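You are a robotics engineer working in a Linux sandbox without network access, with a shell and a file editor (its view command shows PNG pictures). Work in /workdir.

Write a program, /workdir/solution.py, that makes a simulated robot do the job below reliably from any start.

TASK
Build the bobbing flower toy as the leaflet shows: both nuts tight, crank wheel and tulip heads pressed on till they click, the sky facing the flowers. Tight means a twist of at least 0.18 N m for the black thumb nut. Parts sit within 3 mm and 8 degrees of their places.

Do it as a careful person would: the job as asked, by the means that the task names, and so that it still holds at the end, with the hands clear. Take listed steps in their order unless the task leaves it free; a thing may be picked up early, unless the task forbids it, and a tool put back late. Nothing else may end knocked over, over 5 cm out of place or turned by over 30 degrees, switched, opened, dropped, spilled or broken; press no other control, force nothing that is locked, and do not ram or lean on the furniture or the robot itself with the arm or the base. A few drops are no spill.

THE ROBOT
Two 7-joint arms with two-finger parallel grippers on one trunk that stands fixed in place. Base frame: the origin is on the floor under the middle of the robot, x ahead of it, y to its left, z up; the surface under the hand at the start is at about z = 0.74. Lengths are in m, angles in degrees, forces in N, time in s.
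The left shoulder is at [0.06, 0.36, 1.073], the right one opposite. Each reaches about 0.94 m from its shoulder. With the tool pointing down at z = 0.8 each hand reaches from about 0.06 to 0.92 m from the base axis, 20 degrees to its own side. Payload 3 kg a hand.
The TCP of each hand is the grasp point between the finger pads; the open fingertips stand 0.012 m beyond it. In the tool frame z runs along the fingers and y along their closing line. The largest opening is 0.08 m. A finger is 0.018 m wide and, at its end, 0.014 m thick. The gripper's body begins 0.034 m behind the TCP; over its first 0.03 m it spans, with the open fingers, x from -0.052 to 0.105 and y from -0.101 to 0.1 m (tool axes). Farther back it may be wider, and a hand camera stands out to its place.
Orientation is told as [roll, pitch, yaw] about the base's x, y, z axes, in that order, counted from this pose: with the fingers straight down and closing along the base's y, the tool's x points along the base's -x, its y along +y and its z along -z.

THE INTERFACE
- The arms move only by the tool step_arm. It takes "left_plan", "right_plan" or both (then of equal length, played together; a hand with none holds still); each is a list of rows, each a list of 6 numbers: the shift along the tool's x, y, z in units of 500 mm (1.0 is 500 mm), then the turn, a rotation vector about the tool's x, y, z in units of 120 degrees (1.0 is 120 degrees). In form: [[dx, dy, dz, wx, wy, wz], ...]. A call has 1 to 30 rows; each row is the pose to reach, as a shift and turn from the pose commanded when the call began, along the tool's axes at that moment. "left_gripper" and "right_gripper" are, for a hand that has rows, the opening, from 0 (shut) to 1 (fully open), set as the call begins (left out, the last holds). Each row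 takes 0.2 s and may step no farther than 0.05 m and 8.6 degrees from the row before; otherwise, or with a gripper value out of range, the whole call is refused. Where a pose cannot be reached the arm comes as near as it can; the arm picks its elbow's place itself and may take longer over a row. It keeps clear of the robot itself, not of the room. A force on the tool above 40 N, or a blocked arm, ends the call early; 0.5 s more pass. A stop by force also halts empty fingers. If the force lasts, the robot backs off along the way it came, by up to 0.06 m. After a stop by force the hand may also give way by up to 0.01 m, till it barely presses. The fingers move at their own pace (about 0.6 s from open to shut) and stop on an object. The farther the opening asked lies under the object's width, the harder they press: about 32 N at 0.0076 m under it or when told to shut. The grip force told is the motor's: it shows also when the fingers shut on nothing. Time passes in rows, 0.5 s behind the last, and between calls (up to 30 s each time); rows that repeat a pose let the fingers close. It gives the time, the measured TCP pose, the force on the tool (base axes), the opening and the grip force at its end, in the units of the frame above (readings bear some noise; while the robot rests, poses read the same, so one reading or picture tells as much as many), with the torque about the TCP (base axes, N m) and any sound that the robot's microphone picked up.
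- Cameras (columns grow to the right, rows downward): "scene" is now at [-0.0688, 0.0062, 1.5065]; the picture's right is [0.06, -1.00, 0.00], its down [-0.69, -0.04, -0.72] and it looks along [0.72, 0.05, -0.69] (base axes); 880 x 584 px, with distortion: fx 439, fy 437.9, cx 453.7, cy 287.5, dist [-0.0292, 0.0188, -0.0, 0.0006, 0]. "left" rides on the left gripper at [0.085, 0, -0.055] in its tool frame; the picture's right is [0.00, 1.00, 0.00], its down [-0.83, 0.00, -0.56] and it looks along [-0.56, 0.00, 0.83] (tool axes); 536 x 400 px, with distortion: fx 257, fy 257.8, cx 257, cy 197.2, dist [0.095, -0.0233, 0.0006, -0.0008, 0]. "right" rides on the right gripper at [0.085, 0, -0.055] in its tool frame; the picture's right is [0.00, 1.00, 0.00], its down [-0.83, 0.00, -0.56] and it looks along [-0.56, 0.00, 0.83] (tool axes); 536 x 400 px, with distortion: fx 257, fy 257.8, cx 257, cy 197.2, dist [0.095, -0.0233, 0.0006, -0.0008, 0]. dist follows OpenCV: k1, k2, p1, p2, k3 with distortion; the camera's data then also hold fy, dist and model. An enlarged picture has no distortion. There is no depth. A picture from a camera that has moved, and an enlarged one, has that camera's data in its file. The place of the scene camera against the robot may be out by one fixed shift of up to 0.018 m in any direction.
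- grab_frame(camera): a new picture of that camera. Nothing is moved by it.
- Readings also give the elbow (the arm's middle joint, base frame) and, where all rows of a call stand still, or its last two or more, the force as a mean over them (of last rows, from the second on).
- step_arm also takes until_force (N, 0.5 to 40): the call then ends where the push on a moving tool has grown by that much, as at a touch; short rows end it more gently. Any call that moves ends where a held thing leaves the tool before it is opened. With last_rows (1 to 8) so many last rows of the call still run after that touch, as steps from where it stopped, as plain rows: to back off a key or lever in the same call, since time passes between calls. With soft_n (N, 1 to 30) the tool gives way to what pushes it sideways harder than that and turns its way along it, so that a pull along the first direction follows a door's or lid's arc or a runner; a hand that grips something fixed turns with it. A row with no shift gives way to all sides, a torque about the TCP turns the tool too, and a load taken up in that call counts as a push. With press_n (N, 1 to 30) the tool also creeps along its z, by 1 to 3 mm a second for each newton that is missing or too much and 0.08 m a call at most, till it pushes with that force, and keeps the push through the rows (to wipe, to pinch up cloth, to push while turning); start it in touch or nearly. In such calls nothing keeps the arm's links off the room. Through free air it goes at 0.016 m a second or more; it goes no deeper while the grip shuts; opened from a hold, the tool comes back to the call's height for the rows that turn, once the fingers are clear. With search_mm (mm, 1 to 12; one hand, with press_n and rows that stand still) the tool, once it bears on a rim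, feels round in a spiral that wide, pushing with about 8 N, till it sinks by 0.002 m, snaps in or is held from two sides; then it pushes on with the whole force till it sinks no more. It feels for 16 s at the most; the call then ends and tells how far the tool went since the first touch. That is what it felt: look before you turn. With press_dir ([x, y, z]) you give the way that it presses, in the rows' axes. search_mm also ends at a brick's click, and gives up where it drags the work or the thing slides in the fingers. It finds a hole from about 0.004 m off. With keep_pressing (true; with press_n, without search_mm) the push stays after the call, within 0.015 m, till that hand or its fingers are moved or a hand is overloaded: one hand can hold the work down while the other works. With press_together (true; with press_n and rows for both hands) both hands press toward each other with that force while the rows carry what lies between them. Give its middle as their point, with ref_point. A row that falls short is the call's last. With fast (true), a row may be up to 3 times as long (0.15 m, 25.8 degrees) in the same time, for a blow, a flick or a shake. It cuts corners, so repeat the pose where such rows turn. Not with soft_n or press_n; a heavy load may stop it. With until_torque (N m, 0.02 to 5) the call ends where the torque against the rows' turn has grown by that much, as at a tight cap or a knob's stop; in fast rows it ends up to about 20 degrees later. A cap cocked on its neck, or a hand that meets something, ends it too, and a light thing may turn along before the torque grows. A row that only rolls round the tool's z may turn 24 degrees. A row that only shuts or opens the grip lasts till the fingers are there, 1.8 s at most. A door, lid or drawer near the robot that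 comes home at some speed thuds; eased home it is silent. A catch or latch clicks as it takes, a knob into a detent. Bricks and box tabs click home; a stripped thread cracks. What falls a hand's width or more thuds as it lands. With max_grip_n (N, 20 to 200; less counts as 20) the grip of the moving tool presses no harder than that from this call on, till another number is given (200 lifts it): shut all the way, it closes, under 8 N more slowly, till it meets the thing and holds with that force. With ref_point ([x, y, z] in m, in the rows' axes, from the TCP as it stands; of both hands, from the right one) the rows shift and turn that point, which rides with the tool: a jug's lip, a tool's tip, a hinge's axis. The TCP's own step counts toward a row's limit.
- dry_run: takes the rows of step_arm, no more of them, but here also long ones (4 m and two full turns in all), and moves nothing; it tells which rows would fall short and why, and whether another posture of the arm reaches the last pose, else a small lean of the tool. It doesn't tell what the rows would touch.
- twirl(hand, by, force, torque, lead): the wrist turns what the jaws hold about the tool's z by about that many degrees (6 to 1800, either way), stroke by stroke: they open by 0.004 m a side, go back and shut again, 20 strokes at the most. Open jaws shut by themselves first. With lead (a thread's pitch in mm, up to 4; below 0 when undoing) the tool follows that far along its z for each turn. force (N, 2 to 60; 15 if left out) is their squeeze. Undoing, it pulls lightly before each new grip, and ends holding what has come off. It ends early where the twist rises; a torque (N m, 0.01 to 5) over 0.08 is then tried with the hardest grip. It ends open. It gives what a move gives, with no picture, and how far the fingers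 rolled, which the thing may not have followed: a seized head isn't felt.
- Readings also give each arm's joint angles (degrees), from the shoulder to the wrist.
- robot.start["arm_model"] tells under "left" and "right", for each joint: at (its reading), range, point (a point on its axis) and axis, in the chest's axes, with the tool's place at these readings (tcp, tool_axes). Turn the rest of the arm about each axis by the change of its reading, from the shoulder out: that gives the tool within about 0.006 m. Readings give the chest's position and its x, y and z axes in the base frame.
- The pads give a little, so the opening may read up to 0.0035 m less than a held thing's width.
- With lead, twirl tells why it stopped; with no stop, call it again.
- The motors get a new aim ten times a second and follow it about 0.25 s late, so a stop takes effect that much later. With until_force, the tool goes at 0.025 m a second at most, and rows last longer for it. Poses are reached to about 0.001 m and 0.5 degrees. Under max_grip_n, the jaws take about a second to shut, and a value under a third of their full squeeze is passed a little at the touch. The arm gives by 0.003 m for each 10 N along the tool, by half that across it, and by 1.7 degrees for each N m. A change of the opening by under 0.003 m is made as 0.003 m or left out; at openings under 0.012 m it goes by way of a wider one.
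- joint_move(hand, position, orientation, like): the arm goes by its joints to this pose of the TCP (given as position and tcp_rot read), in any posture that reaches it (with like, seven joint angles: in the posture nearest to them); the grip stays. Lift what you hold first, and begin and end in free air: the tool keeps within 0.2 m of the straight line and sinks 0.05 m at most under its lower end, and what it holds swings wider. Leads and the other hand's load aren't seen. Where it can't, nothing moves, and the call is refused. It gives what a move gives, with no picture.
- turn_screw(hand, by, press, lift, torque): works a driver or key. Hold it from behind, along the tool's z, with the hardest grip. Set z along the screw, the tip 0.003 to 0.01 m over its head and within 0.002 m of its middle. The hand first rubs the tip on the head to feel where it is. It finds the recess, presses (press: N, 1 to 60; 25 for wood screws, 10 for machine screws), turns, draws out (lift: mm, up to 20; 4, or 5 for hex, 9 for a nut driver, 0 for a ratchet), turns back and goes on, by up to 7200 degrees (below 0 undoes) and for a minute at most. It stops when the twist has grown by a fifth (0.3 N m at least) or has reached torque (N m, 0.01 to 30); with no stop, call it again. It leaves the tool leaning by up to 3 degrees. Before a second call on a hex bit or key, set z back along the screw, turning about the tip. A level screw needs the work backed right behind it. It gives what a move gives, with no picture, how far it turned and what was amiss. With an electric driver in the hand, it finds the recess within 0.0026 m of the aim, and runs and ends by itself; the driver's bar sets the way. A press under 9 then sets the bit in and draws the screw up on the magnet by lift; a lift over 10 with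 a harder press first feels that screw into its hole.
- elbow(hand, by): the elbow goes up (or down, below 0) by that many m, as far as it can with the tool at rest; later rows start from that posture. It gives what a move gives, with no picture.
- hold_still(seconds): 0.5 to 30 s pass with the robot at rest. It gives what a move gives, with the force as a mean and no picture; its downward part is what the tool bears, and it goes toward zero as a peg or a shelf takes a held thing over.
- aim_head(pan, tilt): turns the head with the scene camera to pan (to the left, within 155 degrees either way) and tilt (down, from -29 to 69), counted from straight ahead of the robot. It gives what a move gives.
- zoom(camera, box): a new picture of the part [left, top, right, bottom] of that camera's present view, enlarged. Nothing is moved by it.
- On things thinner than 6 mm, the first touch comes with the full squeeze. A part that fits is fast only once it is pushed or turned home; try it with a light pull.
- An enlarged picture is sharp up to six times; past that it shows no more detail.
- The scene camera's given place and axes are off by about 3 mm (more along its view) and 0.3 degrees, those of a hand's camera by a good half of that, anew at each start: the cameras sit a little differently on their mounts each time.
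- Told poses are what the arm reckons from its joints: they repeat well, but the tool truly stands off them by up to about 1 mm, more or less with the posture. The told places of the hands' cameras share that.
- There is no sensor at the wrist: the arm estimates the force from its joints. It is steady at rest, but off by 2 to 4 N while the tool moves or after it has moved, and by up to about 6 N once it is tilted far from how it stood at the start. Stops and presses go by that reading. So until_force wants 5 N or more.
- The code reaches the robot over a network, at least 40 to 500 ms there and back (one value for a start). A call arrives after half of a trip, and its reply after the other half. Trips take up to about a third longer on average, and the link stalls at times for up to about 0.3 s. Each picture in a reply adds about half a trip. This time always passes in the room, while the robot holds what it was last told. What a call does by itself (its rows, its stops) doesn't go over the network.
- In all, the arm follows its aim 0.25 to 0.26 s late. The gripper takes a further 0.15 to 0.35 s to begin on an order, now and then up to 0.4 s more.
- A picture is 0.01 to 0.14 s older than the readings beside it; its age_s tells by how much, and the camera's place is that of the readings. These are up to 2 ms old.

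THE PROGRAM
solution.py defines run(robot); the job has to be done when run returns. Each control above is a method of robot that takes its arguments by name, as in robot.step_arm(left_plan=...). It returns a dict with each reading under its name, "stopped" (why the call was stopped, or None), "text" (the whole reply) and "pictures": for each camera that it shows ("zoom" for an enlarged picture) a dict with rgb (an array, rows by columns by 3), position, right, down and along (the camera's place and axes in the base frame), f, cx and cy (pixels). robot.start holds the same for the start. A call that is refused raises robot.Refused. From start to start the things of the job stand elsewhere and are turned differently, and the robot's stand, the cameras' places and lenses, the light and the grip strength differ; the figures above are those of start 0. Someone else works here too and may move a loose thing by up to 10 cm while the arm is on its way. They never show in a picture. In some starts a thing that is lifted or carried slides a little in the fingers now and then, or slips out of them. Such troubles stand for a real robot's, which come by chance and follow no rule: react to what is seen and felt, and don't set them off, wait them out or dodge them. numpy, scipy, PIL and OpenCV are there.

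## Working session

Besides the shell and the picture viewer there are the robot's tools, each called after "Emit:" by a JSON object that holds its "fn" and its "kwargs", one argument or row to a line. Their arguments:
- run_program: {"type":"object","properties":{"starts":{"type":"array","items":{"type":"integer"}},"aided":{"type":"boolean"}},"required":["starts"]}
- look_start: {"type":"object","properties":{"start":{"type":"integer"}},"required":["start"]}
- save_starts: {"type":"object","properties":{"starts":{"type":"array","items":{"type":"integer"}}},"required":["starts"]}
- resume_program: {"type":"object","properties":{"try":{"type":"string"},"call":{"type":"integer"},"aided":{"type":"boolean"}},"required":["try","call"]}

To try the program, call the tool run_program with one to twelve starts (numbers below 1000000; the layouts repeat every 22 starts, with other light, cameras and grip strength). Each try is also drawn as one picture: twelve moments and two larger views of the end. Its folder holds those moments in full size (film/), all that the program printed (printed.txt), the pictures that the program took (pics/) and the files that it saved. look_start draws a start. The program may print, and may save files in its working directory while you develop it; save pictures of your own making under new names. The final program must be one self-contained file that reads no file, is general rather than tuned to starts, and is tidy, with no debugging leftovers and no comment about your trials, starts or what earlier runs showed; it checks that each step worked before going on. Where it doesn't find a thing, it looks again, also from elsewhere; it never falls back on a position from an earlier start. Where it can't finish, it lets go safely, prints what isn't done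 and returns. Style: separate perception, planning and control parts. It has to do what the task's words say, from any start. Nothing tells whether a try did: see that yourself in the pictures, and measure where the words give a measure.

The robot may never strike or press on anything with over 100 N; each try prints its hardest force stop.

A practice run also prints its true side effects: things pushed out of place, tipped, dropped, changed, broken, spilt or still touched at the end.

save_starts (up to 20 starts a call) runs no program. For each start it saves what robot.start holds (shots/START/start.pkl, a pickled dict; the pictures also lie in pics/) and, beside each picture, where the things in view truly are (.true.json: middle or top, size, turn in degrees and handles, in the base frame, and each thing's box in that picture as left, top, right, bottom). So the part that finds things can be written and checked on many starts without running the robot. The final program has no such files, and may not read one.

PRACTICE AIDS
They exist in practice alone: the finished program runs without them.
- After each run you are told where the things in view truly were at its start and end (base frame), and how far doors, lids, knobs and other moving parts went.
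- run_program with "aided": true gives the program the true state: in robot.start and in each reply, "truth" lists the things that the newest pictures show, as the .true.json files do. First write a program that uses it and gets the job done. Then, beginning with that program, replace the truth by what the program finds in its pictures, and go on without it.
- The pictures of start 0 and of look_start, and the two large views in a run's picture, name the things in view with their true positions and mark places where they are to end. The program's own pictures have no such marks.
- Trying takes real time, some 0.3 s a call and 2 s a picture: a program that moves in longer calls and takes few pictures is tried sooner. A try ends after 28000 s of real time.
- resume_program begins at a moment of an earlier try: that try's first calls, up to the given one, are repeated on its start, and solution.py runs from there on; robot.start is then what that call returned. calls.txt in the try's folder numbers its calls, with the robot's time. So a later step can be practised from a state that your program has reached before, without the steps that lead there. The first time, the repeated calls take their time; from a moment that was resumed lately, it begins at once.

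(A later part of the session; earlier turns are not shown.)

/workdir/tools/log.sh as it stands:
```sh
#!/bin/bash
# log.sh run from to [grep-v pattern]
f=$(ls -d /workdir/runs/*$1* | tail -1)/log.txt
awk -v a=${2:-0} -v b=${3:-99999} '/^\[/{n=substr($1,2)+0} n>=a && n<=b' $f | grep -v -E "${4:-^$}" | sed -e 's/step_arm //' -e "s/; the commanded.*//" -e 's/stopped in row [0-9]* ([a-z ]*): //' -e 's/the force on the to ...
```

```bash
cd /workdir && cat src/60_control.py src/70_job.py | sed -n '481,920p'; cat src/80_steps.py
```

```text
            arm.load = None
        arm.set_opening(grip.opening)
        arm.line(shift(grip.back) @ arm.pose, 0.008)

    def carry(self, grip):
        """Carries the load till it hangs in front of its station. False if it has slid in the fingers on the way."""
        arm, station, self.aims = self.arms[grip.side], grip.station, [grip.tool]
        self.travel(arm, standoff(grip, arm.load, self.space(arm)))
        self.sight_load(arm)
        if self.has_slid(arm.load, grip):
            return False
        arm.engaged = grip
        if not arm.line(shift(station.way * station.length) @ self.tool_for(arm.load, station.pose), until_force=8):
            raise Mishap(f"the {arm.side} hand met something on its way")
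        return True

    def tool_for(self, thing, pose):
        """The tool pose that puts a held thing at that pose or at the nearest of its twins."""
        return thing.kind.like(pose, thing.pose) @ inverse(thing.local)

    def has_slid(self, thing, grip):
        change = inverse(grip.tool) @ self.tool_for(thing, grip.station.pose)
        return norm(at(change)) > 0.005 or norm(turn_vector(change)) > (13 if thing.kind is LEAF else 7)

    def bring(self, thing, seat):
        """Fetches a thing, by way of the table where one carry won't do, till it hangs in front of its seat."""
        goals = seat.stations()
        for _ in range(8):
            carry = self.plan(thing, goals)
            if carry is None:
                self.unblock(thing, seat)
                raise Mishap(f"no hand can bring the {thing.kind.name} to its place as things stand")
            pick, place = carry
            if pick:
                self.take(thing, pick)
            if self.carry(place):
                if place.station in goals:
                    return thing.parent
                self.put_down(thing.parent)
        raise Mishap(f"the {thing.kind.name} doesn't get to its place")

    def put_down(self, arm):
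        thing, pose = arm.load, arm.engaged.station.pose
        arm.line(shift(0, 0, -0.002) @ self.tool_for(thing, pose), 0.0015, until_force=6)
        thing.pose = thing.kind.like(pose, thing.pose)
        self.withdraw(arm)

    # ---- Holding and sliding what stands on the table

    def grips_on(self, root, holds, goal, arm=None):
        """How a hand can hold a thing that stands by itself, where it is and at a goal; or None."""
        whole = Kind(root.kind.name, self.world.group_shape(root), [])
        hands = [arm.side] if arm else [side for side in HANDS if not self.arms[side].load]
        space = self.space(arm, self.world.group(root))
        chain = holds and plan_carries(whole, grasps(holds), [[Station(root.pose)], [Station(goal)]], space, hands=hands)
        return chain[0] if chain else None

    def slide(self, root, goal, holds, anyhow=False):
        """Moves a thing along the table with all that rides on it, unless it stands there nearly; tells whether it has."""
        if nearly_at(root, goal) and not anyhow:
            return False
        grips = self.grips_on(root, holds, goal)
        if not grips:
            raise Mishap(f"no hand can get hold of the {root.kind.name}")
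        motion = inverse(root.pose) @ goal
        arm = self.pinch(root, grips[0])
        start, goal, held = root.pose, root.pose @ motion, inverse(root.pose) @ arm.pose
        count = 1 + int(max(norm(at(goal) - at(start)) / 0.004, norm(turn_vector(inverse(start) @ goal)) / 1.5))
        arm.run([between(start, goal, min(k / count, 1)) @ held for k in range(1, count + 3)])
        root.pose, arm.engaged = goal, grips[1]
        self.withdraw(arm)
        self.sight(root, arm)
        return True

    def shunt(self, test):
        """Slides the toy to another site, at which a plan passes the test; tells whether there is one."""
        world, base = self.world, self.world.base
        start, holds = base.pose, handholds(world, base)
        for site in other_sites(start, self.space(without=world.group(base))):
            base.pose = site
            passed = test()
            base.pose = start
            if passed and self.grips_on(base, holds, site):
                return self.slide(base, site, holds)
        return False

    # ---- Dealing with parts that have fallen or slid

    def lay_down(self, arm):
        """Gets rid of a load on a free spot of the table, by touch. It will have to be found again."""
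        thing, space = arm.load, self.space(without=[arm.load])
        chain = plan_carries(thing.kind, NO_GRASPS, [[Station(thing.pose)], lowering_places(thing, space)], space, arm.holding)
        if not chain:
            raise Mishap(f"the {thing.kind.name} can't be laid down")
        grip = chain[0][1]
        self.travel(arm, shift(0, 0, 0.05) @ grip.tool)
        arm.engaged = grip
        arm.line(shift(0, 0, -0.002) @ grip.tool, 0.003, until_force=6)
        self.withdraw(arm)
        thing.forget()

    def give_room(self, thing):
        """Slides the toy away from a part that lies close beside it, or round if the part lies on it; tells whether it has."""
        world, base = self.world, self.world.base
        space, toy = self.space(without=[thing, *world.group(base)]), world.group_shape(base, [thing]).cloud
        if thing.stray:
            return self.slide(base, presenting(thing, base.pose, toy, space), handholds(world, base))
        close = room_around(base.shape, base.pose, apply(thing.pose, thing.shape.cloud)[:, :2]) < 0.06
        return close and self.slide(base, away_from(thing, base.pose, space), handholds(world, base))

    def rake(self, thing):
        """Pushes a part to a handier place with shut fingers."""
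        push = raking(thing, self.space(without=[thing]))
        if not push:
            raise Mishap(f"no hand gets at the {thing.kind.name}")
        side, first, last = push
        arm, self.aims = self.arms[side], [first]
        self.park(arm.other)
        arm.set_opening(0)
        self.travel(arm, shift(0, 0, 0.035) @ first)
        if arm.line(first, 0.003, until_force=8):
            thing.pose = last @ inverse(first) @ thing.pose
            arm.line(last, 0.004, until_force=12)
        arm.line(shift(0, 0, 0.035) @ arm.pose, 0.006)
        self.travel(arm, PARKED[side], tolerance=0.15)
        arm.set_opening(WIDE_OPEN)

    def rescue(self, thing):
        """Gets a part that is out of its rack to lie in the open."""
        for _ in range(0 if thing.parent in self.world.racks else 4):
            if not isinstance(thing.parent, Arm):
                self.locate(thing)
                grip, held = rescuing_grip(thing, self.space(without=[thing])) or (None, None)
                if grip:
                    self.take(thing, grip)
                    thing.attach(thing.parent, thing.parent.pose @ held)
            if isinstance(thing.parent, Arm):
                self.lay_down(thing.parent)
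                return
            if not self.give_room(thing):
                self.rake(thing)
            thing.forget()

    def unblock(self, thing, seat):
        """Moves the toy or the part, as there is no way for the part to its seat."""
        toy_first, self.stuck = self.stuck or thing.parent in self.world.racks, True
        if not (toy_first and self.shunt(lambda: self.plan(thing, seat.stations()))):
            self.rescue(thing)


class Seat:
    """A part's place: its pose on its host, the way out of it and how deep the part goes in (mm).

    mouth:  where the two first meet, in the part's frame.
    spin:   if the part may be turned anyhow about its x axis, the step in which that is tried.
    sinks:  how much farther the part may go in by itself.
    bites:  how far out the part stands when it begins to need screwing or pressing.
    drops:  from how high the part may be let fall where the hand can't take it all the way.
    pause:  how far in front of the seat the part waits to be measured.
    watch:  how far above the mouth, and how far around, the cameras watch it.
    hands:  which of them may put it in."""

    def __init__(self, host, local, depth, mouth=((0, 0, 0),), way=Z, spin=360, square=False, sinks=0, bites=0, drops=(0,),
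                 pause=8, watch=(0, 48), hands=HANDS):
        self.host, self.local, self.local_way, self.spin, self.square, self.hands = host, local, way, spin, square, hands
        self.depth, self.mouth, self.sinks, self.bites, self.drops, self.pause, self.watch = (
            np.array(size) * MM for size in (depth, mouth, sinks, bites, drops, pause, watch))

    @property
    def pose(self):
        return self.host.pose @ self.local

    @property
    def way(self):
        return self.pose[:3, :3] @ self.local_way

    @property
    def entrance(self):
        return apply(self.pose, self.mouth) + self.way * self.depth

    @property
    def scope(self):
        return self.entrance.mean(axis=0) + self.way * self.watch[0], self.watch[1]

    def stations(self):
        return [Station(shift(self.way * drop) @ self.pose @ T, self.way, self.depth - drop + self.pause, drop / self.depth * 2,
                        self.square, drop, hands=self.hands) for T in spins(X, self.spin) for drop in self.drops]

    def nearest(self, thing):
        """The seated pose that comes nearest to how the thing stands."""
        pose = thing.kind.like(self.pose, thing.pose)
        return pose @ turn(X, heading((pose[:3, :3].T @ thing.pose[:3, 1])[1:]) * (self.spin < 360))

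    def misfit(self, thing):
        """How far the thing stands out of the seat, beside it (m) and askew (degrees); leaves are turned later."""
        seated = self.nearest(thing)
        off = thing.middle - apply(seated, thing.shape.middle)
        out = off @ self.way
        askew = turn_vector(inverse(seated) @ thing.pose)[:2 if thing.kind is LEAF else 3]
        return max(out, min(0, out + self.sinks)), norm(off - out * self.way), norm(askew)

    def holds(self, thing):
        out, beside, askew = self.misfit(thing)
        return out < 0.003 and beside < 0.004 and askew < 7


class Builder(Handler):
    """Puts the toy together."""

    def measure(self, arm, thing, seat, eyes):
        """Measures a held thing and its seat together, with two cameras or, if the second is no help, with the hand's own."""
        (centre, radius), fingers = seat.scope, ball(at(arm.pose), 0.015)
        points = np.vstack([*[ball(point, 0.03) for point in seat.entrance], ball(centre, radius - 0.018), fingers])
        views = [self.rig.look(name, points, 0.0003 if name == arm.side else 0.0025) for name in eyes]
        if not any(track_at_seat(self.world, thing, arm.pose, seat.host, seat.entrance.mean(axis=0), views[:count])
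                   for count in range(len(views), 0, -1)):
            raise Mishap(f"the {thing.kind.name} can't be made out at its place")

    def line_up(self, arm, thing, seat, eyes):
        """Brings a held thing just in front of its seat. Gives the tool pose at which it will be home."""
        for _ in range(3):
            self.measure(arm, thing, seat, eyes)
            if self.has_slid(thing, arm.engaged):
                raise Mishap(f"the {thing.kind.name} has slid in the fingers")
            home = seat.nearest(thing) @ inverse(thing.local)
            hover = shift(seat.way * (seat.depth + HOVER)) @ home
            change = inverse(arm.pose) @ hover
            aside = norm(np.cross(at(hover) - at(arm.pose), seat.way))
            arm.line(hover, 0.004, until_force=8)
            if aside < 0.0035 and norm(turn_vector(change)) < 3:
                break
        return home

    def insert(self, arm, thing, seat, home):
        """Puts a held thing into its seat, as far as the hand can go; on a rim, the hand feels for the hole."""
        short = arm.engaged.station.short + seat.bites

        def lacking():
            return (at(arm.pose) - at(home)) @ seat.way - short

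        clicks = self.rig.clicks
        arm.line(shift(seat.way * (short - 0.001)) @ home, 0.0015, until_force=7)
        if lacking() > 0.003 and arm.engaged.station.short < 0.008:
            arm.press(-seat.way, 9, search_mm=3)
        if lacking() > 0.003 and self.rig.clicks == clicks:
            raise Mishap(f"the {thing.kind.name} doesn't go in")

    def release(self, arm, seat):
        """From here on the load counts as a part of the toy, so the hand won't draw it out again."""
        if arm.load:
            arm.load.attach(seat.host)
            arm.load = None

    def click_on(self, arm, thing, seat, clicks):
        """Presses a part on, no harder than it takes to hear one click more than so many."""
        for force in (12, 17, 22, 26, 30, 30):
            if self.rig.clicks == clicks:
                arm.press(-seat.way, force, rows=8)
        arm.press(-seat.way, 1, rows=8)
        if self.rig.clicks == clicks:
            raise Mishap(f"the {thing.kind.name} doesn't click")

    def screw(self, arm, nut, seat):
        """Runs a nut down and tightens it; a weak grip may slip before the firmer twist is reached."""
        self.release(arm, seat)
        if not any(arm.twirl(1200, 15, 0.12) for _ in range(4)):
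            raise Mishap("the nut doesn't run down")
        nut.pose = seat.nearest(nut)
        if not any(arm.twirl(120, 60, torque) for torque in (0.27, 0.27, 0.27, 0.21)):
            raise Mishap("the nut doesn't get tight")

    def steady(self, arm):
        """Holds the toy by its deck."""
        base = self.world.base
        grips = self.grips_on(base, handholds(self.world, base), base.pose, arm)
        if not grips:
            raise Mishap("the toy can't be steadied")
        self.pinch(base, grips[0])

    def check(self, thing, seat, eyes):
        """Looks whether a thing that was let go sits in its seat."""
        world = self.world
        stems = [part for part in world.moving_parts() if part.kind in STEMS]
        views = [self.rig.look(name, corners_of([thing, *stems], 0.02), 0.0015) for name in eyes]
        track(world, world.base, views, [thing], TOY_PLAY, 0.015)
        for stem in stems:
            track_stem(world, stem, views)
        if seat.bites and thing.kind is not NUT:
            return
        spun = spins(Z, 15)[:3] if thing.kind is NUT else spins(X, 360 if seat.spin == 360 else 30)
        poses = [shift(seat.way * out) @ thing.pose @ T for T in spun for out in (0, 0.006)]
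        believed = thing.pose
        if not any(track_seated(world, thing, poses, views[:count]) for count in range(len(views), 0, -1)):
            thing.forget()
            raise Mishap(f"the {thing.kind.name} isn't in its place")
        if not seat.holds(thing):
            raise Mishap(f"the {thing.kind.name} doesn't sit right")
        thing.pose = believed if thing in stems else seat.nearest(thing)

    def regrip(self, thing, seat):
        """Takes hold again of a part that is on the toy but not yet fast."""
        here = Station(thing.pose, seat.way, 0.003, square=seat.square)
        chain = plan_carries(thing.kind, grasps(thing.kind.holds), [[here], [here]], self.space(without=[thing]))
        if not chain:
            raise Mishap(f"no hand can get hold of the {thing.kind.name}")
        return self.pinch(thing, chain[0][0])

    def install(self, thing, seat):
        """Puts a part in its seat, going on from wherever an earlier attempt has left it."""
        self.locate(thing.root, [seat.pose])
        out, beside, askew = seat.misfit(thing)
        begun = not isinstance(thing.parent, Arm) and out < seat.bites + 0.0025 and beside < 0.003 and askew < 7
        if begun:
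            thing.attach(seat.host)
            if not seat.bites:
                return
        clicks = self.rig.clicks
        arm = self.regrip(thing, seat) if begun else self.bring(thing, seat)
        eyes = self.eyes_on(arm, seat.scope, [thing, seat.host])
        home = None if begun else self.line_up(arm, thing, seat, eyes)
        if thing.kind is CRANK:
            self.steady(arm.other)
        if not begun:
            self.insert(arm, thing, seat, home)
        if thing.kind is NUT:
            self.screw(arm, thing, seat)
        elif seat.bites:
            self.click_on(arm, thing, seat, clicks)
        self.withdraw(arm, seat.host)
        if arm.other.engaged:
            self.withdraw(arm.other)
        thing.pose = seat.nearest(thing)
        self.check(thing, seat, eyes)
        self.park(arm.other)

    def straighten(self, leaf):
        """Turns a flower by its head till its leaves stand along the toy again; pressing the heads on spins them."""
        world, stem = self.world, leaf.parent
        for _ in range(3):
            self.park(*self.arms.values())
            views = [self.rig.look("scene", corners_of([stem], 0.04), 0.002)]
            if not (track_stem(world, stem, views) and track_leaf(world, leaf, views)):
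                raise Mishap("the leaves can't be made out")
            askew = heading((inverse(world.base.pose) @ LEAF.like(leaf.pose, world.base.pose))[:3, 0])
            if abs(askew) < 4:
                return
            height = at(next(part for part in world.group(stem) if part.kind in TULIPS).local)[2] / MM + 17
            self.slide(stem, stem.pose @ turn(Z, -askew), axial_holds(34, {height: 0}, [T[:3, 1] for T in spins(Z, 15)[:12]]), True)

    def make_room(self, thing, seat):
        """Slides the toy and the racks to where the hands can reach what comes next."""
        world = self.world
        base, (cradle, _, sky_rack, _) = world.base, world.racks
        toy = world.group_shape(base).cloud

        def goal(root, chooser, *arguments):
            return chooser(*arguments, self.space(without=world.group(root)))

        def slide(root, *choice):
            self.slide(root, goal(root, *choice), handholds(world, root))

        def rack_swings():
            swung = goal(sky_rack, swung_in, sky_rack, base.pose, toy)
            return nearly_at(sky_rack, swung) or self.grips_on(sky_rack, handholds(world, sky_rack), swung)

        if thing.kind is NUT:
            slide(cradle, giving_way, cradle, cradle.home)
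        if thing.kind is NUT or (thing.kind is WALL and len(world.group(base)) > 1):
            slide(base, building_site, base.pose)
        if thing.kind is FENCE and thing.parent is sky_rack and (rack_swings() or self.shunt(rack_swings)):
            slide(sky_rack, swung_in, sky_rack, base.pose, toy)
        if thing.kind in (TOADSTOOL, FENCE, SKY) and thing.parent in world.racks:
            slide(base, finishing_site, "right" if thing.kind is TOADSTOOL else "left", thing.kind,
                  first_station(thing, self.space()).pose, seat.local, base.pose, toy)

    def prepare(self):
        """Calibrates the cameras and finds the things on the table."""
        for arm in self.arms.values():
            self.calibrate_hand(arm)
        self.calibrate_head()
        self.survey()
        for rack in self.world.racks:
            self.locate(rack)

    def persist(self, tries, step, *arguments):
        """Tries a step till it has worked, and tells whether it has."""
        for _ in range(tries):
            try:
                if self.upset:
                    self.recover()
                step(*arguments)
                return True
            except Mishap as mishap:
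                print(f"Trouble: {mishap}.")
                self.failures.append(self.aims)
                self.upset, self.aims = True, []
                for arm in self.arms.values():
                    if arm.load:
                        arm.load.doubts += 1
        return False

    def add(self, thing, seat):
        """Does one step of the leaflet, and tells whether it is done."""
        self.failures, self.stuck = [], False
        self.persist(4, self.make_room, thing, seat)
        for _ in range(12):
            if self.rig.readings["time"] > PATIENCE or not self.persist(2, lambda: self.locate(thing.root, [seat.pose])):
                return False
            if self.persist(1, self.install, thing, seat):
                return True
        return False

    def put_away(self):
        """Lays down what the hands still hold, and takes them clear."""
        for arm in self.arms.values():
            if arm.load:
                self.lay_down(arm)
        self.park(*self.arms.values())

    def build(self):
        """Builds the toy, and tells which parts aren't in place."""
        left = list(leaflet_steps(self.world))
        going = self.persist(3, self.prepare)
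        while going and left:
            thing, seat = left[0]
            if thing.kind is TOADSTOOL:
                for leaf in self.world.of_kind(LEAF):
                    self.persist(3, self.straighten, leaf)
            going = self.add(thing, seat)
            left = left[going:]
        self.persist(3, self.put_away)
        return [thing.kind.name for thing, _ in left]


def handholds(world, root):
    """Where the toy or a rack can be pinched, as it now stands, to slide it or to steady it."""
    riders = [thing for thing in world.group(root, [root]) if not thing.stray]
    if root is world.base and world.of_kind(DECK)[0] in riders:
        return [((x, 0, z), Y, 55.7, abs(x) / 200) for x in (-118, -105, -60, 0, 60, 105, 118) for z in (98, 102)]
    if root is world.base:
        walls = [wall.local[0, 3] / MM for wall in riders if wall.kind is WALL]
        return ([((x, 0, z), Y, 55.2, (z - 60) / 33) for x in walls for z in (60, 70, 80)]
                + [((*stud, z), T[:3, 1], 6, 3 + z / 100) for stud in STUDS for z in (90, 100) for T in spins(Z, 30)[:6]])
    cradle, wall_rack, sky_rack, stem_rack = world.racks
    if root is cradle:
        return [((x, -12, 34), X, 10, 0) for x in (-82, 82)]
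    if root is sky_rack:
        return [(apply(fence.local, point * MM) / MM, *rest) for fence in riders if fence.kind is FENCE
                for point, *rest in (picket_hold(-1, slant, 31) for slant in (27, 33))]
    return [((x, 0, 26), Y, 49.6, abs(x) / 100) for x in (-80, -46, 0, 46, 80) if root is stem_rack]


def leaflet_steps(world):
    """The parts in the leaflet's order, each with its seat. In the toy's frame x runs to the right and y away."""
    base = world.base
    (camshaft,), (deck,), (crank,), (toadstool,), (fence,), (sky,) = map(
        world.of_kind, (CAMSHAFT, DECK, CRANK, TOADSTOOL, FENCE, SKY))
    stems, tulips = ([world.of_kind(kind)[0] for kind in kinds] for kinds in (STEMS, TULIPS))
    for wall, x in zip(world.of_kind(WALL), (-115, 115)):
        yield wall, Seat(base, at_mm(x, 0, 6), 14, [(0, -20, 0), (0, 20, 0)])
    yield camshaft, Seat(base, at_mm(0, 0, 60), 38, [(-115, 0, -5), (115, 0, -5)], spin=15)
    yield deck, Seat(base, at_mm(0, 0, 92), 25, [(*stud, 0) for stud in STUDS])
    for nut, stud in zip(world.of_kind(NUT), STUDS):
        yield nut, Seat(base, at_mm(*stud, 104), 13, square=True, bites=6.3)
    yield crank, Seat(base, at_mm(125, 0, 60), 15.5, way=X, spin=45, bites=3, hands=["right"])
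    for k in (2, 0, 1):
        yield stems[k], Seat(base, at_mm(52 * (k - 1), 0, 81), 37, sinks=12)
    for k, leaf in zip((2, 0, 1), world.of_kind(LEAF)):
        yield leaf, Seat(stems[k], at_mm(0, 0, STEM_LENGTHS[k] - 44), 44, drops=(0, 10, 20, 28))
    for k in (2, 0, 1):
        yield tulips[k], Seat(stems[k], at_mm(0, 0, STEM_LENGTHS[k] - 11), 11, bites=5.5)
    yield toadstool, Seat(base, at_mm(-85, -48, 6), 14, drops=(0, 5), pause=20)
    yield fence, Seat(base, at_mm(30, -50, 6), 14, [(-30, 0, 0), (30, 0, 0)], drops=(0, 5))
    yield sky, Seat(base, SKY_SLOT, 14, [(-45, 0, 0), (45, 0, 0)], drops=(0, 5), pause=30, watch=(100, 140))


def run(robot):
    undone = Builder(robot).build()
    print(f"Not done: {', '.join(undone)}." if undone else "The toy is built.")
```

```bash
cd /workdir && W=330 tools/log.sh 055_start345 492 528 'fit ' | tail -90
```

```text
[492] slide long stem
[492] grips_on long stem
[492] -> grips_on 
 pick left [740.6 26.1 968.1] yaw -34 lean 13>-40 open 56 back [-9. 8. 54.] cost 0.0 in-part [ 0. 0. 152.]
 place left [740.6 26.1 968.1] yaw -45 lean 13>-53 open 56 back [-8. 10. 53.] cost 0.0 in-part [ 0. 0. 152.] 0.9s
[493] left 20 {left_gripper: 0.7} [ 668. 131.7 1020.4] yaw -32 lean 10>-41 F [ 1.7 -0.1 1.3] o 55.9 (J, [-16, 20, 39, 108, -12, 48, -5]) 
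[494] left 9 {} [ 730.2 34.5 1022.4] yaw -34 lean 13>-40 F [2. 0. 0.8] o 55.9 
[496] left 1 {} [ 732. 32.8 1016.9] yaw -34 lean 13>-42 F [ 0.6 -0.1 1.8] o 55.9 
[497] left 7 {until_force: 8} [738.6 26.4 972.7] yaw -34 lean 13>-42 F [ 0.5 -1.6 2. ] o 55.9 
[499] left 1 {left_gripper: 0.0} [738.7 26.7 972.6] yaw -34 lean 13>-44 F [ 0.4 -1.4 1.2] o 33.1 
[500] left 10 {} [739.1 26.6 972.7] yaw -45 lean 14>-55 F [ 2.5 -1.2 0.7] o 33.1 
[500] withdraw left
[501] left 1 {left_gripper: 0.7} [739.1 26.6 972.8] yaw -45 lean 14>-55 F [ 2.5 -1.2 0.7] o 56.2 
[502] left 10 {} [ 730.8 36.6 1026.2] yaw -45 lean 14>-55 F [ 1.1 -0.2 0. ] o 56.2 
[504] left 20 {left_gripper: 1.0} [ 464.7 453.8 1025. ] yaw -29 lean 3>-59 F [ 2.6 -0.2 0.4] o 80.0 (J, [-40, -22, 26, 147, 15, 53, -54]) 
[505] left 9 {} [ 399.7 549.9 1000. ] yaw -25 lean 0>65 F [ 2.2 -0.3 2. ] o 80.0 
[506] joint_move left 0 {position: [0.4, 0.55, 1.0], orientation: [0.0, 0.0, -25.0], like: [-22, -25, -8, 152, -4, 53, -51]} [ 399.9 550.2 1000. ] yaw -25 lean 0>-70 F [2.7 0. 2.5] o 80.0 (J, [-18, -22, -11, 153, -5, 49, -50]) 
[507] slide base
[507] install toadstool
[507] plan toadstool
[507] -> plan 
 pick right [ 853.4 -174.8 794. ] yaw 45 lean 45>45 open 56 back [-27. -28. 39.] cost 0.5 in-part [ 0. 0. 34.]
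 place right [692.6 114.4 785. ] yaw 11 lean 45>11 open 47 back [-38. -7. 39.] cost 1.9 in-part [ 0. 0. 34.] 5.0s
[507] take toadstool
[508] right 20 {right_gripper: 0.7} [ 781.9 -239.4 1001.3] yaw 43 lean 40>45 F [-3.4 0.3 -0.4] o 56.0 (J, [-16, 28, 27, 105, 36, 22, -68]) 
[509] right 12 {} [ 826.5 -202.8 832.3] yaw 45 lean 45>45 F [-1.8 1.2 -0.3] o 56.0 
[511] right 1 {} [ 829.3 -199. 825.1] yaw 46 lean 45>45 F [-3.9 1.4 -0.7] o 56.0 
[512] right 7 {until_force: 8} [ 852.2 -175.6 794.9] yaw 46 lean 44>46 F [-2.8 1.8 1. ] o 56.0 
[514] right 5 {until_force: 8} [ 850.8 -177.8 794.4] yaw 45 lean 47>45 F [-2.4 1.3 -1. ] o 56.0 
[515] right 1 {right_gripper: 0.0} [ 850.8 -177.8 794.4] yaw 45 lean 47>45 F [-2.3 1.4 -0.9] o 32.2 
[516] right 6 {} [ 850.6 -177.9 829.5] yaw 45 lean 47>45 F [-1.4 3.2 -0.8] o 32.2 
[516] carry
[517] right 25 {} [667.9 109.9 838.9] yaw 11 lean 45>11 F [-1.4 -1.3 -0.3] o 32.2 (J, [53, 71, -14, 44, 152, -33, -119]) 
[520] right 6 {until_force: 8} [668.7 109.9 837. ] yaw 11 lean 45>11 F [-0.7 -0.4 -1.4] o 32.2 
[520] TEXT right hand out of reach, approached as far as the arm can: row 1 (row 1: joint 5, 6 at its end (1 is at the shoulder); short by 0.01 m and 0.0 degrees)
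[520] eyes_on right
[521] left 24 {left_gripper: 1.0} [692.4 279.8 951.5] yaw -90 lean 9>92 F [ 1.7 1.3 -1.2] o 80.0 (J, [-9, 25, 20, 104, -21, 56, -68]) STOP the arm was blocked (arm near the other arm)
[521] !! eyes_on the left arm was stopped: the arm was blocked (arm near the other arm)
[521] !! install the left arm was stopped: the arm was blocked (arm near the other arm)
[521] PRINT Trouble: the left arm was stopped: the arm was blocked (arm near the other arm)
[521] recover
[522] right 11 {until_force: 15} [668. 109. 859.6] yaw 11 lean 45>11 F [-1.1 0.8 -2.3] o 32.2 
[522] TEXT right hand out of reach, approached as far as the arm can: row 7 (row 7: the arm would meet the other arm; short by 0.003 m and 0.0 degrees) | stops so far: 1
[523] elbow right 0 {by: 0.15} [668. 109. 859.3] yaw 11 lean 45>11 F [-1.1 0.8 -2.2] o 32.2 (J, [56, 70, -22, 44, 164, -33, -126]) 
[523] TEXT right hand out of reach, approached as far as the arm can: row 1 | stops so far: 1
[523] survey
[524] left 23 {left_gripper: 1.0} [ 399.7 550.3 1000.3] yaw -25 lean 0>20 F [ 1.7 -0.7 2.2] o 80.0 (J, [-30, -22, 1, 153, 0, 49, -54]) 
[525] install toadstool
[525] plan toadstool
[525] -> plan 
 pick held
 place right [692.4 114.7 785.1] yaw -1 lean 45>-1 open 54 back [-39. 1. 39.] cost 2.1 in-part [-0. -0. 34.] 1.0s
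[525] carry
[526] right 11 {} [638.2 109.4 838.6] yaw 5 lean 46>5 F [-0.7 -0.9 -0.1] o 32.2 
[526] TEXT right hand out of reach, approached as far as the arm can: row 6 (row 6: joint 5, 6 at its end (1 is at the shoulder); short by 0.006 m and 6.0 degrees) | stops so far: 1
[526] !! carry the right hand fell short of its goal
[526] !! install the right hand fell short of its goal
[526] PRINT Trouble: the right hand fell short of its goal.
[526] recover
[527] elbow right 0 {by: 0.15} [638.3 109.3 838.6] yaw 5 lean 46>5 F [-0.7 -1. -0.1] o 32.2 (J, [63, 70, -28, 52, 163, -33, -112]) 
[527] TEXT right hand out of reach, approached as far as the arm can: row 1 | stops so far: 1
[527] survey
```

```bash
cd /workdir && cat src/35_world.py; sed -n '285,357p' src/30_vision.py
```

```text
class World:
    """Where everything is believed to be."""

    def __init__(self):
        self.base, self.leaflet = Thing(BASE), Thing(LEAFLET)
        self.racks = [Thing(kind) for kind, _ in RACKS]
        racked = [Thing(kind, T, rack) for rack, (_, contents) in zip(self.racks, RACKS) for kind, T in contents]
        self.things = [self.base, self.leaflet, *self.racks, *racked, *[Thing(kind) for kind in LOOSE]]

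    def of_kind(self, kind):
        return [thing for thing in self.things if thing.kind is kind]

    def placed(self, without=()):
        return [(thing.shape, thing.pose) for thing in self.things if thing.known and thing not in without]

    def clouds(self, without=()):
        return [apply(T, shape.cloud) for shape, T in self.placed(without)]

    def group(self, root, without=()):
        """A thing with all that rides on it."""
        return [thing for thing in self.things if thing.rides_on(root) and thing not in without]

    def moving_parts(self):
        return [thing for thing in self.group(self.base) if thing.kind in MOVING and not thing.stray]

    def group_shape(self, root, without=()):
        def within(thing):
            return np.eye(4) if thing is root else within(thing.parent) @ thing.local

        group = self.group(root, without)
        return joined([(thing.shape, within(thing)) for thing in group]) if len(group) > 1 else root.shape


# How far a pose may be off, in mm along and degrees about a frame's axes.
FLAT = (10, 10, 0.6, 0.2, 0.2, 10)
FREE = (12, 12, 8, 15, 15, 15)
SEATED = (2, 2, 3, 3, 3, 3)
HELD = (0.8, 0.8, 0.8, 1, 1.5, 1.5)
SLIPPED = (3, 1, 3, 1.5, 6, 1.5)
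TOY_PLAY = (3, 3, 0.7, 0.2, 0.2, 1)

WORK_AREA = ((0.78, 0.0), (0.28, 0.5))


def trusted(guess):
    return guess is not None and guess.support > 0.5 and guess.points >= 20


def convincing(guess):
    return trusted(guess) and guess.support > 0.8


def better(guess, other, margin):
    """The other guess if it is borne out better by that margin, or else the first."""
    return other if trusted(other) and (not trusted(guess) or other.support > guess.support + margin) else guess


def best_fit(guesses, views, known, reach, test=lambda guess, known: True):
    for guess in guesses:
        fit([guess], views, known, reach)
    return max((guess for guess in guesses if test(guess, known)), key=lambda guess: guess.support, default=None)


def possible(guess, known, overlap=0.2):
    """Whether a guess keeps out of the table and of the known things; a slot or a shadow may look like a dark part."""
    points = apply(guess.pose, guess.shape.cloud[::1 + len(guess.shape.cloud) // 300])
    inside = points[:, 2] < TABLE - 0.002
    for shape, T in known:
        local = apply(inverse(T), points)[:, None]
        inside |= ((local > shape.boxes[:, 0] + 0.002) & (local < shape.boxes[:, 1] - 0.002)).all(axis=2).any(axis=1)
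    return inside.mean() < overlap


def search(shape, rests, views, area, known, spread=FLAT, yaws=None):
    """The best guess of a shape that rests in one of the given ways in an area: (centre, half its extent)."""
    (centre, half), guesses = area, []
    step = float(np.clip(shape.radius / 8, 0.003, 0.005))
    step_turn = float(np.clip(np.degrees(2 * step / shape.radius), 3, 15))
    offsets = grid(steps(-half[0], half[0], step), steps(-half[1], half[1], step), [0])
    poses = [shift(centre[0], centre[1], 0) @ turn(Z, yaw) @ T for T, period in rests
             for yaw in (np.arange(0, period, step_turn) if yaws is None else steps(*yaws, step_turn))]
    for score, T in scan(views[0], shape, poses, offsets, step, known):
        if score > 0.1 and (not guesses or score > 0.7 * guesses[0][0]):
            guess = Guess(shape, T, shift(apply(T, shape.middle)), spread)
            fit([guess], views, known, 1.5 * step)
            middle = apply(guess.pose, shape.middle)
            if possible(guess, known) and all(other is not shape or norm(apply(B, other.middle) - middle) > 0.012
                                              for other, B in known):
                guesses.append((score, guess))
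    return max(guesses, key=lambda found: found[0] + found[1].support, default=(0, None))[1]


def settle(root, guess):
    """Takes a guess for a thing's pose if it can be trusted, and tells whether it can."""
    if trusted(guess):
        root.pose = guess.pose
        root.home = guess.pose if root.home is None else root.home
    return trusted(guess)


def find(world, root, views):
    """Looks for a thing that stands on the table; first as a kit is laid out, then in any way."""
    shape, known = world.group_shape(root, world.moving_parts()), world.placed(world.group(root))
    facing = (-135, -45) if root.shape.radius > 0.09 else None
    guess = search(shape, root.kind.rests[:1], views, WORK_AREA, known, FLAT, facing)
    if not trusted(guess) or guess.support < 0.65:
        guess = better(guess, search(shape, root.kind.rests, views, WORK_AREA, known, FREE if root.kind.holds else FLAT), 0.1)
    return settle(root, guess)


def attitudes(kind, step):
    """All the ways in which a part can be turned, about so many degrees apart."""
    axes = [turn(Z, yaw) @ turn(Y, tilt) for tilt in steps(0, 180, step)
            for yaw in steps(0, 360, step / max(np.sin(np.radians(tilt)), step / 360))[1:]]
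    return [T @ turn(Z, spin) for T in axes for spin in steps(0, 360 / len(kind.twins), 360 if kind.is_round else step)[1:]
            ] or axes


def search_fallen(world, thing, views, area):
    """The best guess of a part that may lie anyhow, also on or against other things, found by its brightest paint."""
    shape, known, (centre, half) = thing.shape, world.placed([thing]), area
    amounts = np.bincount(shape.paint, shape.areas, PLAIN + 1)
    paint = (amounts * [1e-3 if paint in (WOOD, WHITE) else paint != PLAIN for paint in range(PLAIN + 1)]).argmax()
    heart = np.average(shape.centre, axis=0, weights=shape.areas * (shape.paint == paint))
    points = grid(*[steps(c - h, c + h, 0.005) for c, h in zip(centre, half)], steps(TABLE + 0.004, TABLE + 0.16, 0.005))
    if world.leaflet.known:
        points = points[apply(inverse(world.leaflet.pose @ turn(X, -30)), points)[:, 1] < -0.012]
    blur = float(np.clip(shape.radius / 9, 0.002, 0.008))
    turns, best = attitudes(thing.kind, 9 if thing.kind in STEMS else 18), None
    level = [turn(Z, yaw) @ shift(-at(T)) @ T for T, period in thing.kind.rests for yaw in range(0, period, 10)]
    for spot in itertools.islice(patches(views, paint, points, known, 1.3 * shape.radius), 3):
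        guesses = []
        for view in sorted(views, key=lambda view: -paint_map(view, paint, known, 4)[
                tuple(np.clip(view.project(spot)[0], 0, view.size - 1).astype(int)[::-1])])[:2]:
            offsets = grid(*[steps(-4 * blur, 4 * blur, blur)] * 2) @ view.axes[:2]
            for choice, keep in ((level, 2), (turns, 4)):
                poses = [shift(spot) @ T @ shift(-heart) for T in choice]
                guesses += [Guess(shape, T, shift(spot), FREE) for _, T in scan(view, shape, poses, offsets, blur, known, keep)]
        best = better(best, best_fit(guesses, views, known, 2.5 * blur, possible), 0)
        if convincing(best):
            break
    return best


def search_anyhow(world, root, views, area, likely):
    """The best guess of a thing in views from several sides: at likely poses, lying anyhow or resting on the table."""
    shape, known = world.group_shape(root, world.moving_parts()), world.placed(world.group(root))
    spread = FREE if root.kind.holds else FLAT

    def best_near(poses, spread):
        return best_fit([Guess(shape, T, shift(apply(T, shape.middle)), spread) for T in poses], views, known, 0.005, possible)

    guess = best_near(likely, spread)
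    if not convincing(guess) and root.kind.holds and len(views) > 1:
        guess = better(guess, search_fallen(world, root, views, area), 0)
    for k, view in enumerate(views[:2]):
        if not convincing(guess):
            guess = better(guess, search(shape, root.kind.rests, [view, *views[:k], *views[k + 1:]], area, known, spread), 0)
    if trusted(guess) and root.kind.holds:
        guess = better(guess, best_near([guess.pose @ T for T in root.kind.lookalikes], FREE), 0)
        level = root.kind.levelled(guess.pose)
        ledges = [rack.shape.corners[:, 2].max() for rack in world.racks
                  if rack.known and room_around(rack.shape, rack.pose, apply(level, shape.middle)[None, :2]) < 0.001]
        guess = better(guess, best_near([shift(0, 0, max(ledges, default=0)) @ level], FLAT), -0.03)
    return guess


def settle_fallen(world, root, guess):
    """The same for a thing that may have come to lie on the toy."""
    if settle(root, guess):
        root.pose, root.lost = shift(0, 0, max(-root.bottom, 0)) @ root.pose, False
        if root.kind.holds and root.bottom > 0.01 and room_around(BASE.shape, world.base.pose, root.middle[None, :2]) < 0.003:
            root.attach(world.base)
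            root.stray = True
    return trusted(guess)


def in_sight(world, thing, view):
    return len(Outline(view, thing.shape, thing.pose, world.placed([thing]) + view.hands).points) >= 25


def track(world, root, views, without=(), spread=FLAT, far=None):
    """Corrects the pose of a thing that stands by itself from near views; False if it isn't about there."""
    without = [*without, *world.moving_parts()]
    if not root.kind.holds:
        root.pose = shift(*at(root.pose)[:2], TABLE) @ turn(Z, heading(root.pose[:3, 0]))
    shape, known = world.group_shape(root, without), world.placed(world.group(root, without))
    frame = shift(apply(root.pose, shape.middle))
    guess = Guess(shape, root.pose, frame, spread)
    fit([guess], views, known, 0.004)
    if not convincing(guess):
        far = far or 0.02 + 0.35 * root.shape.radius
        span = min(np.degrees(far / shape.radius), 90)
        other = search(shape, [(shift(-frame[0, 3], -frame[1, 3], 0) @ root.pose, 0)], views, (at(frame), (far, far)),
                       known, spread, (-span, span))
        guess = better(guess, other, 0.08 if convincing(other) else 0.2)
    return settle(root, guess)


def refit(world, thing, views, spread, frame=None, reach=0.003):
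    """A guess of one thing's pose, made from where it is believed to be."""
    guess = Guess(thing.shape, thing.pose, shift(thing.middle) if frame is None else frame, spread)
    fit([guess], views, world.placed([thing]), reach)
    return guess


def track_stem(world, stem, views):
    """Corrects how high a stem stands on its cam and how it leans in its bush."""
    shape, known = world.group_shape(stem), world.placed(world.group(stem))
    bush = stem.parent.pose @ shift(np.round(stem.local[0, 3] / 0.052) * 0.052, 0, 0.105)
    lowest_pose = stem.kind.like(bush @ at_mm(0, 0, -35), stem.pose)
    guesses = [Guess(shape, shift(0, 0, rise) @ lowest_pose, bush, (1.5, 1.5, 2, 1.5, 1.5, 0)) for rise in (0.003, 0.009)]
    best = best_fit(guesses, views, known, 0.007)
    if trusted(best):
        stem.pose = best.pose
    return trusted(best)


def track_leaf(world, leaf, views):
    """Corrects how a leaf pair is turned on its stem."""
    guesses = [Guess(leaf.shape, leaf.pose @ T, leaf.pose, (1.5, 1.5, 2, 1, 1, 15)) for T in spins(Z, 30)[:6]]
    best = best_fit(guesses, views, world.placed([leaf]), 0.004)
    if trusted(best):
        leaf.local = leaf.local @ turn(Z, heading((inverse(leaf.pose) @ best.pose)[:3, 0]))
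    return trusted(best)


def fit_with_host(world, thing, guess, host, centre, views, reach):
    """Fits a guess of a part together with its host, so that the cameras' errors cancel. Gives the host's guess."""
    apart, play = (world.moving_parts(), (2, 2, 0.7, 0.2, 0.2, 0.7)) if host is world.base else ([], (2, 2, 2, 1, 1, 0))
    other = Guess(world.group_shape(host, [thing, *apart]), host.pose, shift(centre), play)
    fit([guess, other], views, world.placed([thing, *world.group(host, apart)]), reach)
    return other


def track_at_seat(world, thing, tool, host, centre, views):
    """Measures a held thing and the host that it is to go onto together."""
    if not track_held(world, thing, tool, views):
        return False
    if host is world.base:
        track(world, host, views, spread=TOY_PLAY, far=0.015)
    else:
        track_stem(world, host, views)
    part = Guess(thing.shape, thing.pose, tool, HELD)
    place = fit_with_host(world, thing, part, host, centre, views, 0.0015)
    if trusted(place):
        thing.pose, host.pose = part.pose, place.pose
    return trusted(place)


def track_seated(world, thing, poses, views):
    """Finds a thing on its host, at or near one of these poses."""
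    def guess_at(T):
        return Guess(thing.shape, T, shift(apply(T, thing.shape.middle)), SEATED)

    guess = guess_at(best_fit([guess_at(T) for T in poses], views, world.placed(world.group(thing)), 0.004).pose)
    host = fit_with_host(world, thing, guess, thing.parent, thing.middle, views, 0.003)
    if trusted(guess):
        thing.local = inverse(host.pose) @ guess.pose
    return trusted(guess)


def track_held(world, thing, tool, views, good_enough=trusted):
    """Corrects how a thing lies in the fingers, between which it may have slid or swung, and sets the views by it."""
    def plausible(other, _):
        return other.points > unmoved.points / 2 and possible(other, [(HAND, tool)], 0.01)

    thing.local = thing.settled
    guess = unmoved = refit(world, thing, views, HELD, tool)
    if guess.support < 0.8:
        guess = better(guess, refit(world, thing, views, SLIPPED, tool, 0.005), 0.1)
    if guess.support < 0.7 and thing.kind is LEAF:
        rolled = [Guess(thing.shape, thing.pose @ T, thing.pose, (1.5, 1.5, 2, 2, 2, 15)) for T in spins(Z, 20)[:9]]
        guess = better(guess, best_fit(rolled, views, world.placed([thing]), 0.004), 0.1)
    if guess.support < 0.7:
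        known, step = world.placed([thing]), min(np.degrees(0.004 / thing.shape.radius), 5)
        poses = [tool @ turn(Y, angle) @ thing.local for angle in steps(-45, 45, step)]
        slides = (0.04 + 0.15 * thing.shape.radius) * steps(-1, 1, 0.04)
        offsets = grid(slides, [0], slides) @ tool[:3, :3].T
        poses = [T for view in views for _, T in scan(view, thing.shape, poses, offsets, 0.002, known, 3)] + poses[::4]
        poses += [shift(0, 0, -sag) @ thing.pose for sag in (0.007, 0.014, 0.021)]
        others = [Guess(thing.shape, T, tool, SLIPPED) for T in poses]
        guess = better(guess, best_fit(others, views, known, 0.003, plausible), 0.15)
    if good_enough(guess):
        thing.pose = guess.pose
        thing.settled = thing.settled if guess is unmoved else thing.local
        for view in views:
            view.origin, view.slack = view.origin + guess.camera_shifts[view.name], min(view.slack, 0.001)
    return good_enough(guess)


def mount_error(view, fingers):
    """How far a hand's camera sits from its told place, judged by its own fingers."""
    view.hands, view.slack = [], 0.004
    guesses = [Guess(shape, T, T, np.zeros(6)) for shape, T in fingers]
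    fit(guesses, [view], reach=0.006)
    return guesses[0].camera_shifts[view.name] if all(trusted(guess) for guess in guesses) else None
    for guess, (logs, say, count) in zip(guesses, tally):
        guess.support, guess.points = np.exp(logs / max(say, 1)) * min(say / 20, 1), int(count)
        guess.camera_shifts = {camera: state[slot:slot + 3] for camera, slot in slots.items()}
    for view, origin in zip(views, origins):
        view.origin = origin


def paint_map(view, paint, known, blur):
    """How much of a paint shows around each pixel, that of the known things aside."""
    free = np.ones(view.rgb.shape[:2], np.uint8)
    for other, T in known:
        pixels, depth = view.project(apply(T, other.quads[other.paint == paint]))
        for quad in pixels[depth.min(axis=1) > 0.01].round().astype(np.int32):
            cv2.fillConvexPoly(free, quad, 0)
    return cv2.GaussianBlur(view.chances(paint) * cv2.erode(free, None), (0, 0), max(blur, 0.6))


def patches(views, paint, points, known, size):
    """The middles of patches of a paint, about that large, that two of the views show at the same of these points."""
    votes = []
    for view in views:
        pixels, depth = view.project(points)
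        column, row = np.clip(pixels, 0, view.size - 1).astype(int).T
        votes.append(paint_map(view, paint, known, 0.003 * view.focal / np.median(depth))[row, column] * view.shows(pixels))
    votes = np.sort(votes, axis=0)
    votes = np.sqrt(votes[-1] * votes[-2]) + 0.5 * votes[:-2].sum(axis=0)
    while votes.max() > 0.2:
        near = np.linalg.norm(points - points[votes.argmax()], axis=1) < size
        yield np.average(points, axis=0, weights=votes * near * (votes > 0.5 * votes.max()))
        votes[near] = 0


def scan(view, shape, poses, offsets, blur, known=(), keep=4):
    """The likeliest distinct placements among the poses shifted by the offsets; known things are blanked out."""
    spread = blur * view.focal / np.median(view.project(apply(poses[0], shape.middle) + offsets)[1])
    maps = np.zeros((PLAIN + 1, *view.rgb.shape[:2]), np.float32)
    for paint in np.unique(shape.paint):
        maps[paint] = paint_map(view, paint, known, 0.5 * spread)
    outlines = [(T, Outline(view, shape, T, count=70)) for T in poses]
    outlines = [(T, outline) for T, outline in outlines if len(outline.points) >= 12]
    if outlines and len(offsets) > 1000:
        chief = np.bincount(np.concatenate([outline.own for _, outline in outlines])).argmax()
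        middle = np.vstack([apply(T, outline.points[outline.own == chief]) for T, outline in outlines]).mean(axis=0)
        side = 1 + int(shape.radius / blur * spread)
        pixels = view.project(middle + offsets)[0]
        column, row = np.clip(pixels, 0, view.size - 1).astype(int).T
        presence = cv2.blur(maps[chief], (side, side))[row, column] * view.shows(pixels, -side / 2)
        offsets = offsets[presence >= 0.25 * presence.max()]

    def scores(outline, T, offsets, which):
        pixels = view.project(apply(T, outline.points[which]) + offsets[:, None])[0]
        total = 0
        for side in (1, -1):
            probe = pixels - side * max(spread, 1.5) * outline.normal[which]
            column, row = np.moveaxis(np.clip(probe + 0.5, 0, view.size - 1).astype(int), -1, 0)
            total = total + side * maps[outline.own[which], row, column] * view.shows(pixels)
        return total.mean(axis=1)

    found = []
    for T, outline in outlines:
        rough = scores(outline, T, offsets, slice(None, None, 1 + len(outline.points) // 16))
        likely = offsets[np.argsort(-rough)[:400]]
        fine = scores(outline, T, likely, slice(None))
        found += [(fine[k], shift(likely[k]) @ T) for k in np.argsort(-fine)[:40]]
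    best = []
    for score, T in sorted(found, key=lambda item: -item[0]):
        corners = apply(T, shape.corners)
        if all(np.linalg.norm(corners[:, None] - apply(B, shape.corners), axis=2).min(axis=1).max()
               > max(4 * blur, 0.5 * shape.radius * (shape.radius < 0.04)) for _, B in best):
            best.append((score, T))
            if len(best) == keep:
                break
    return best
```

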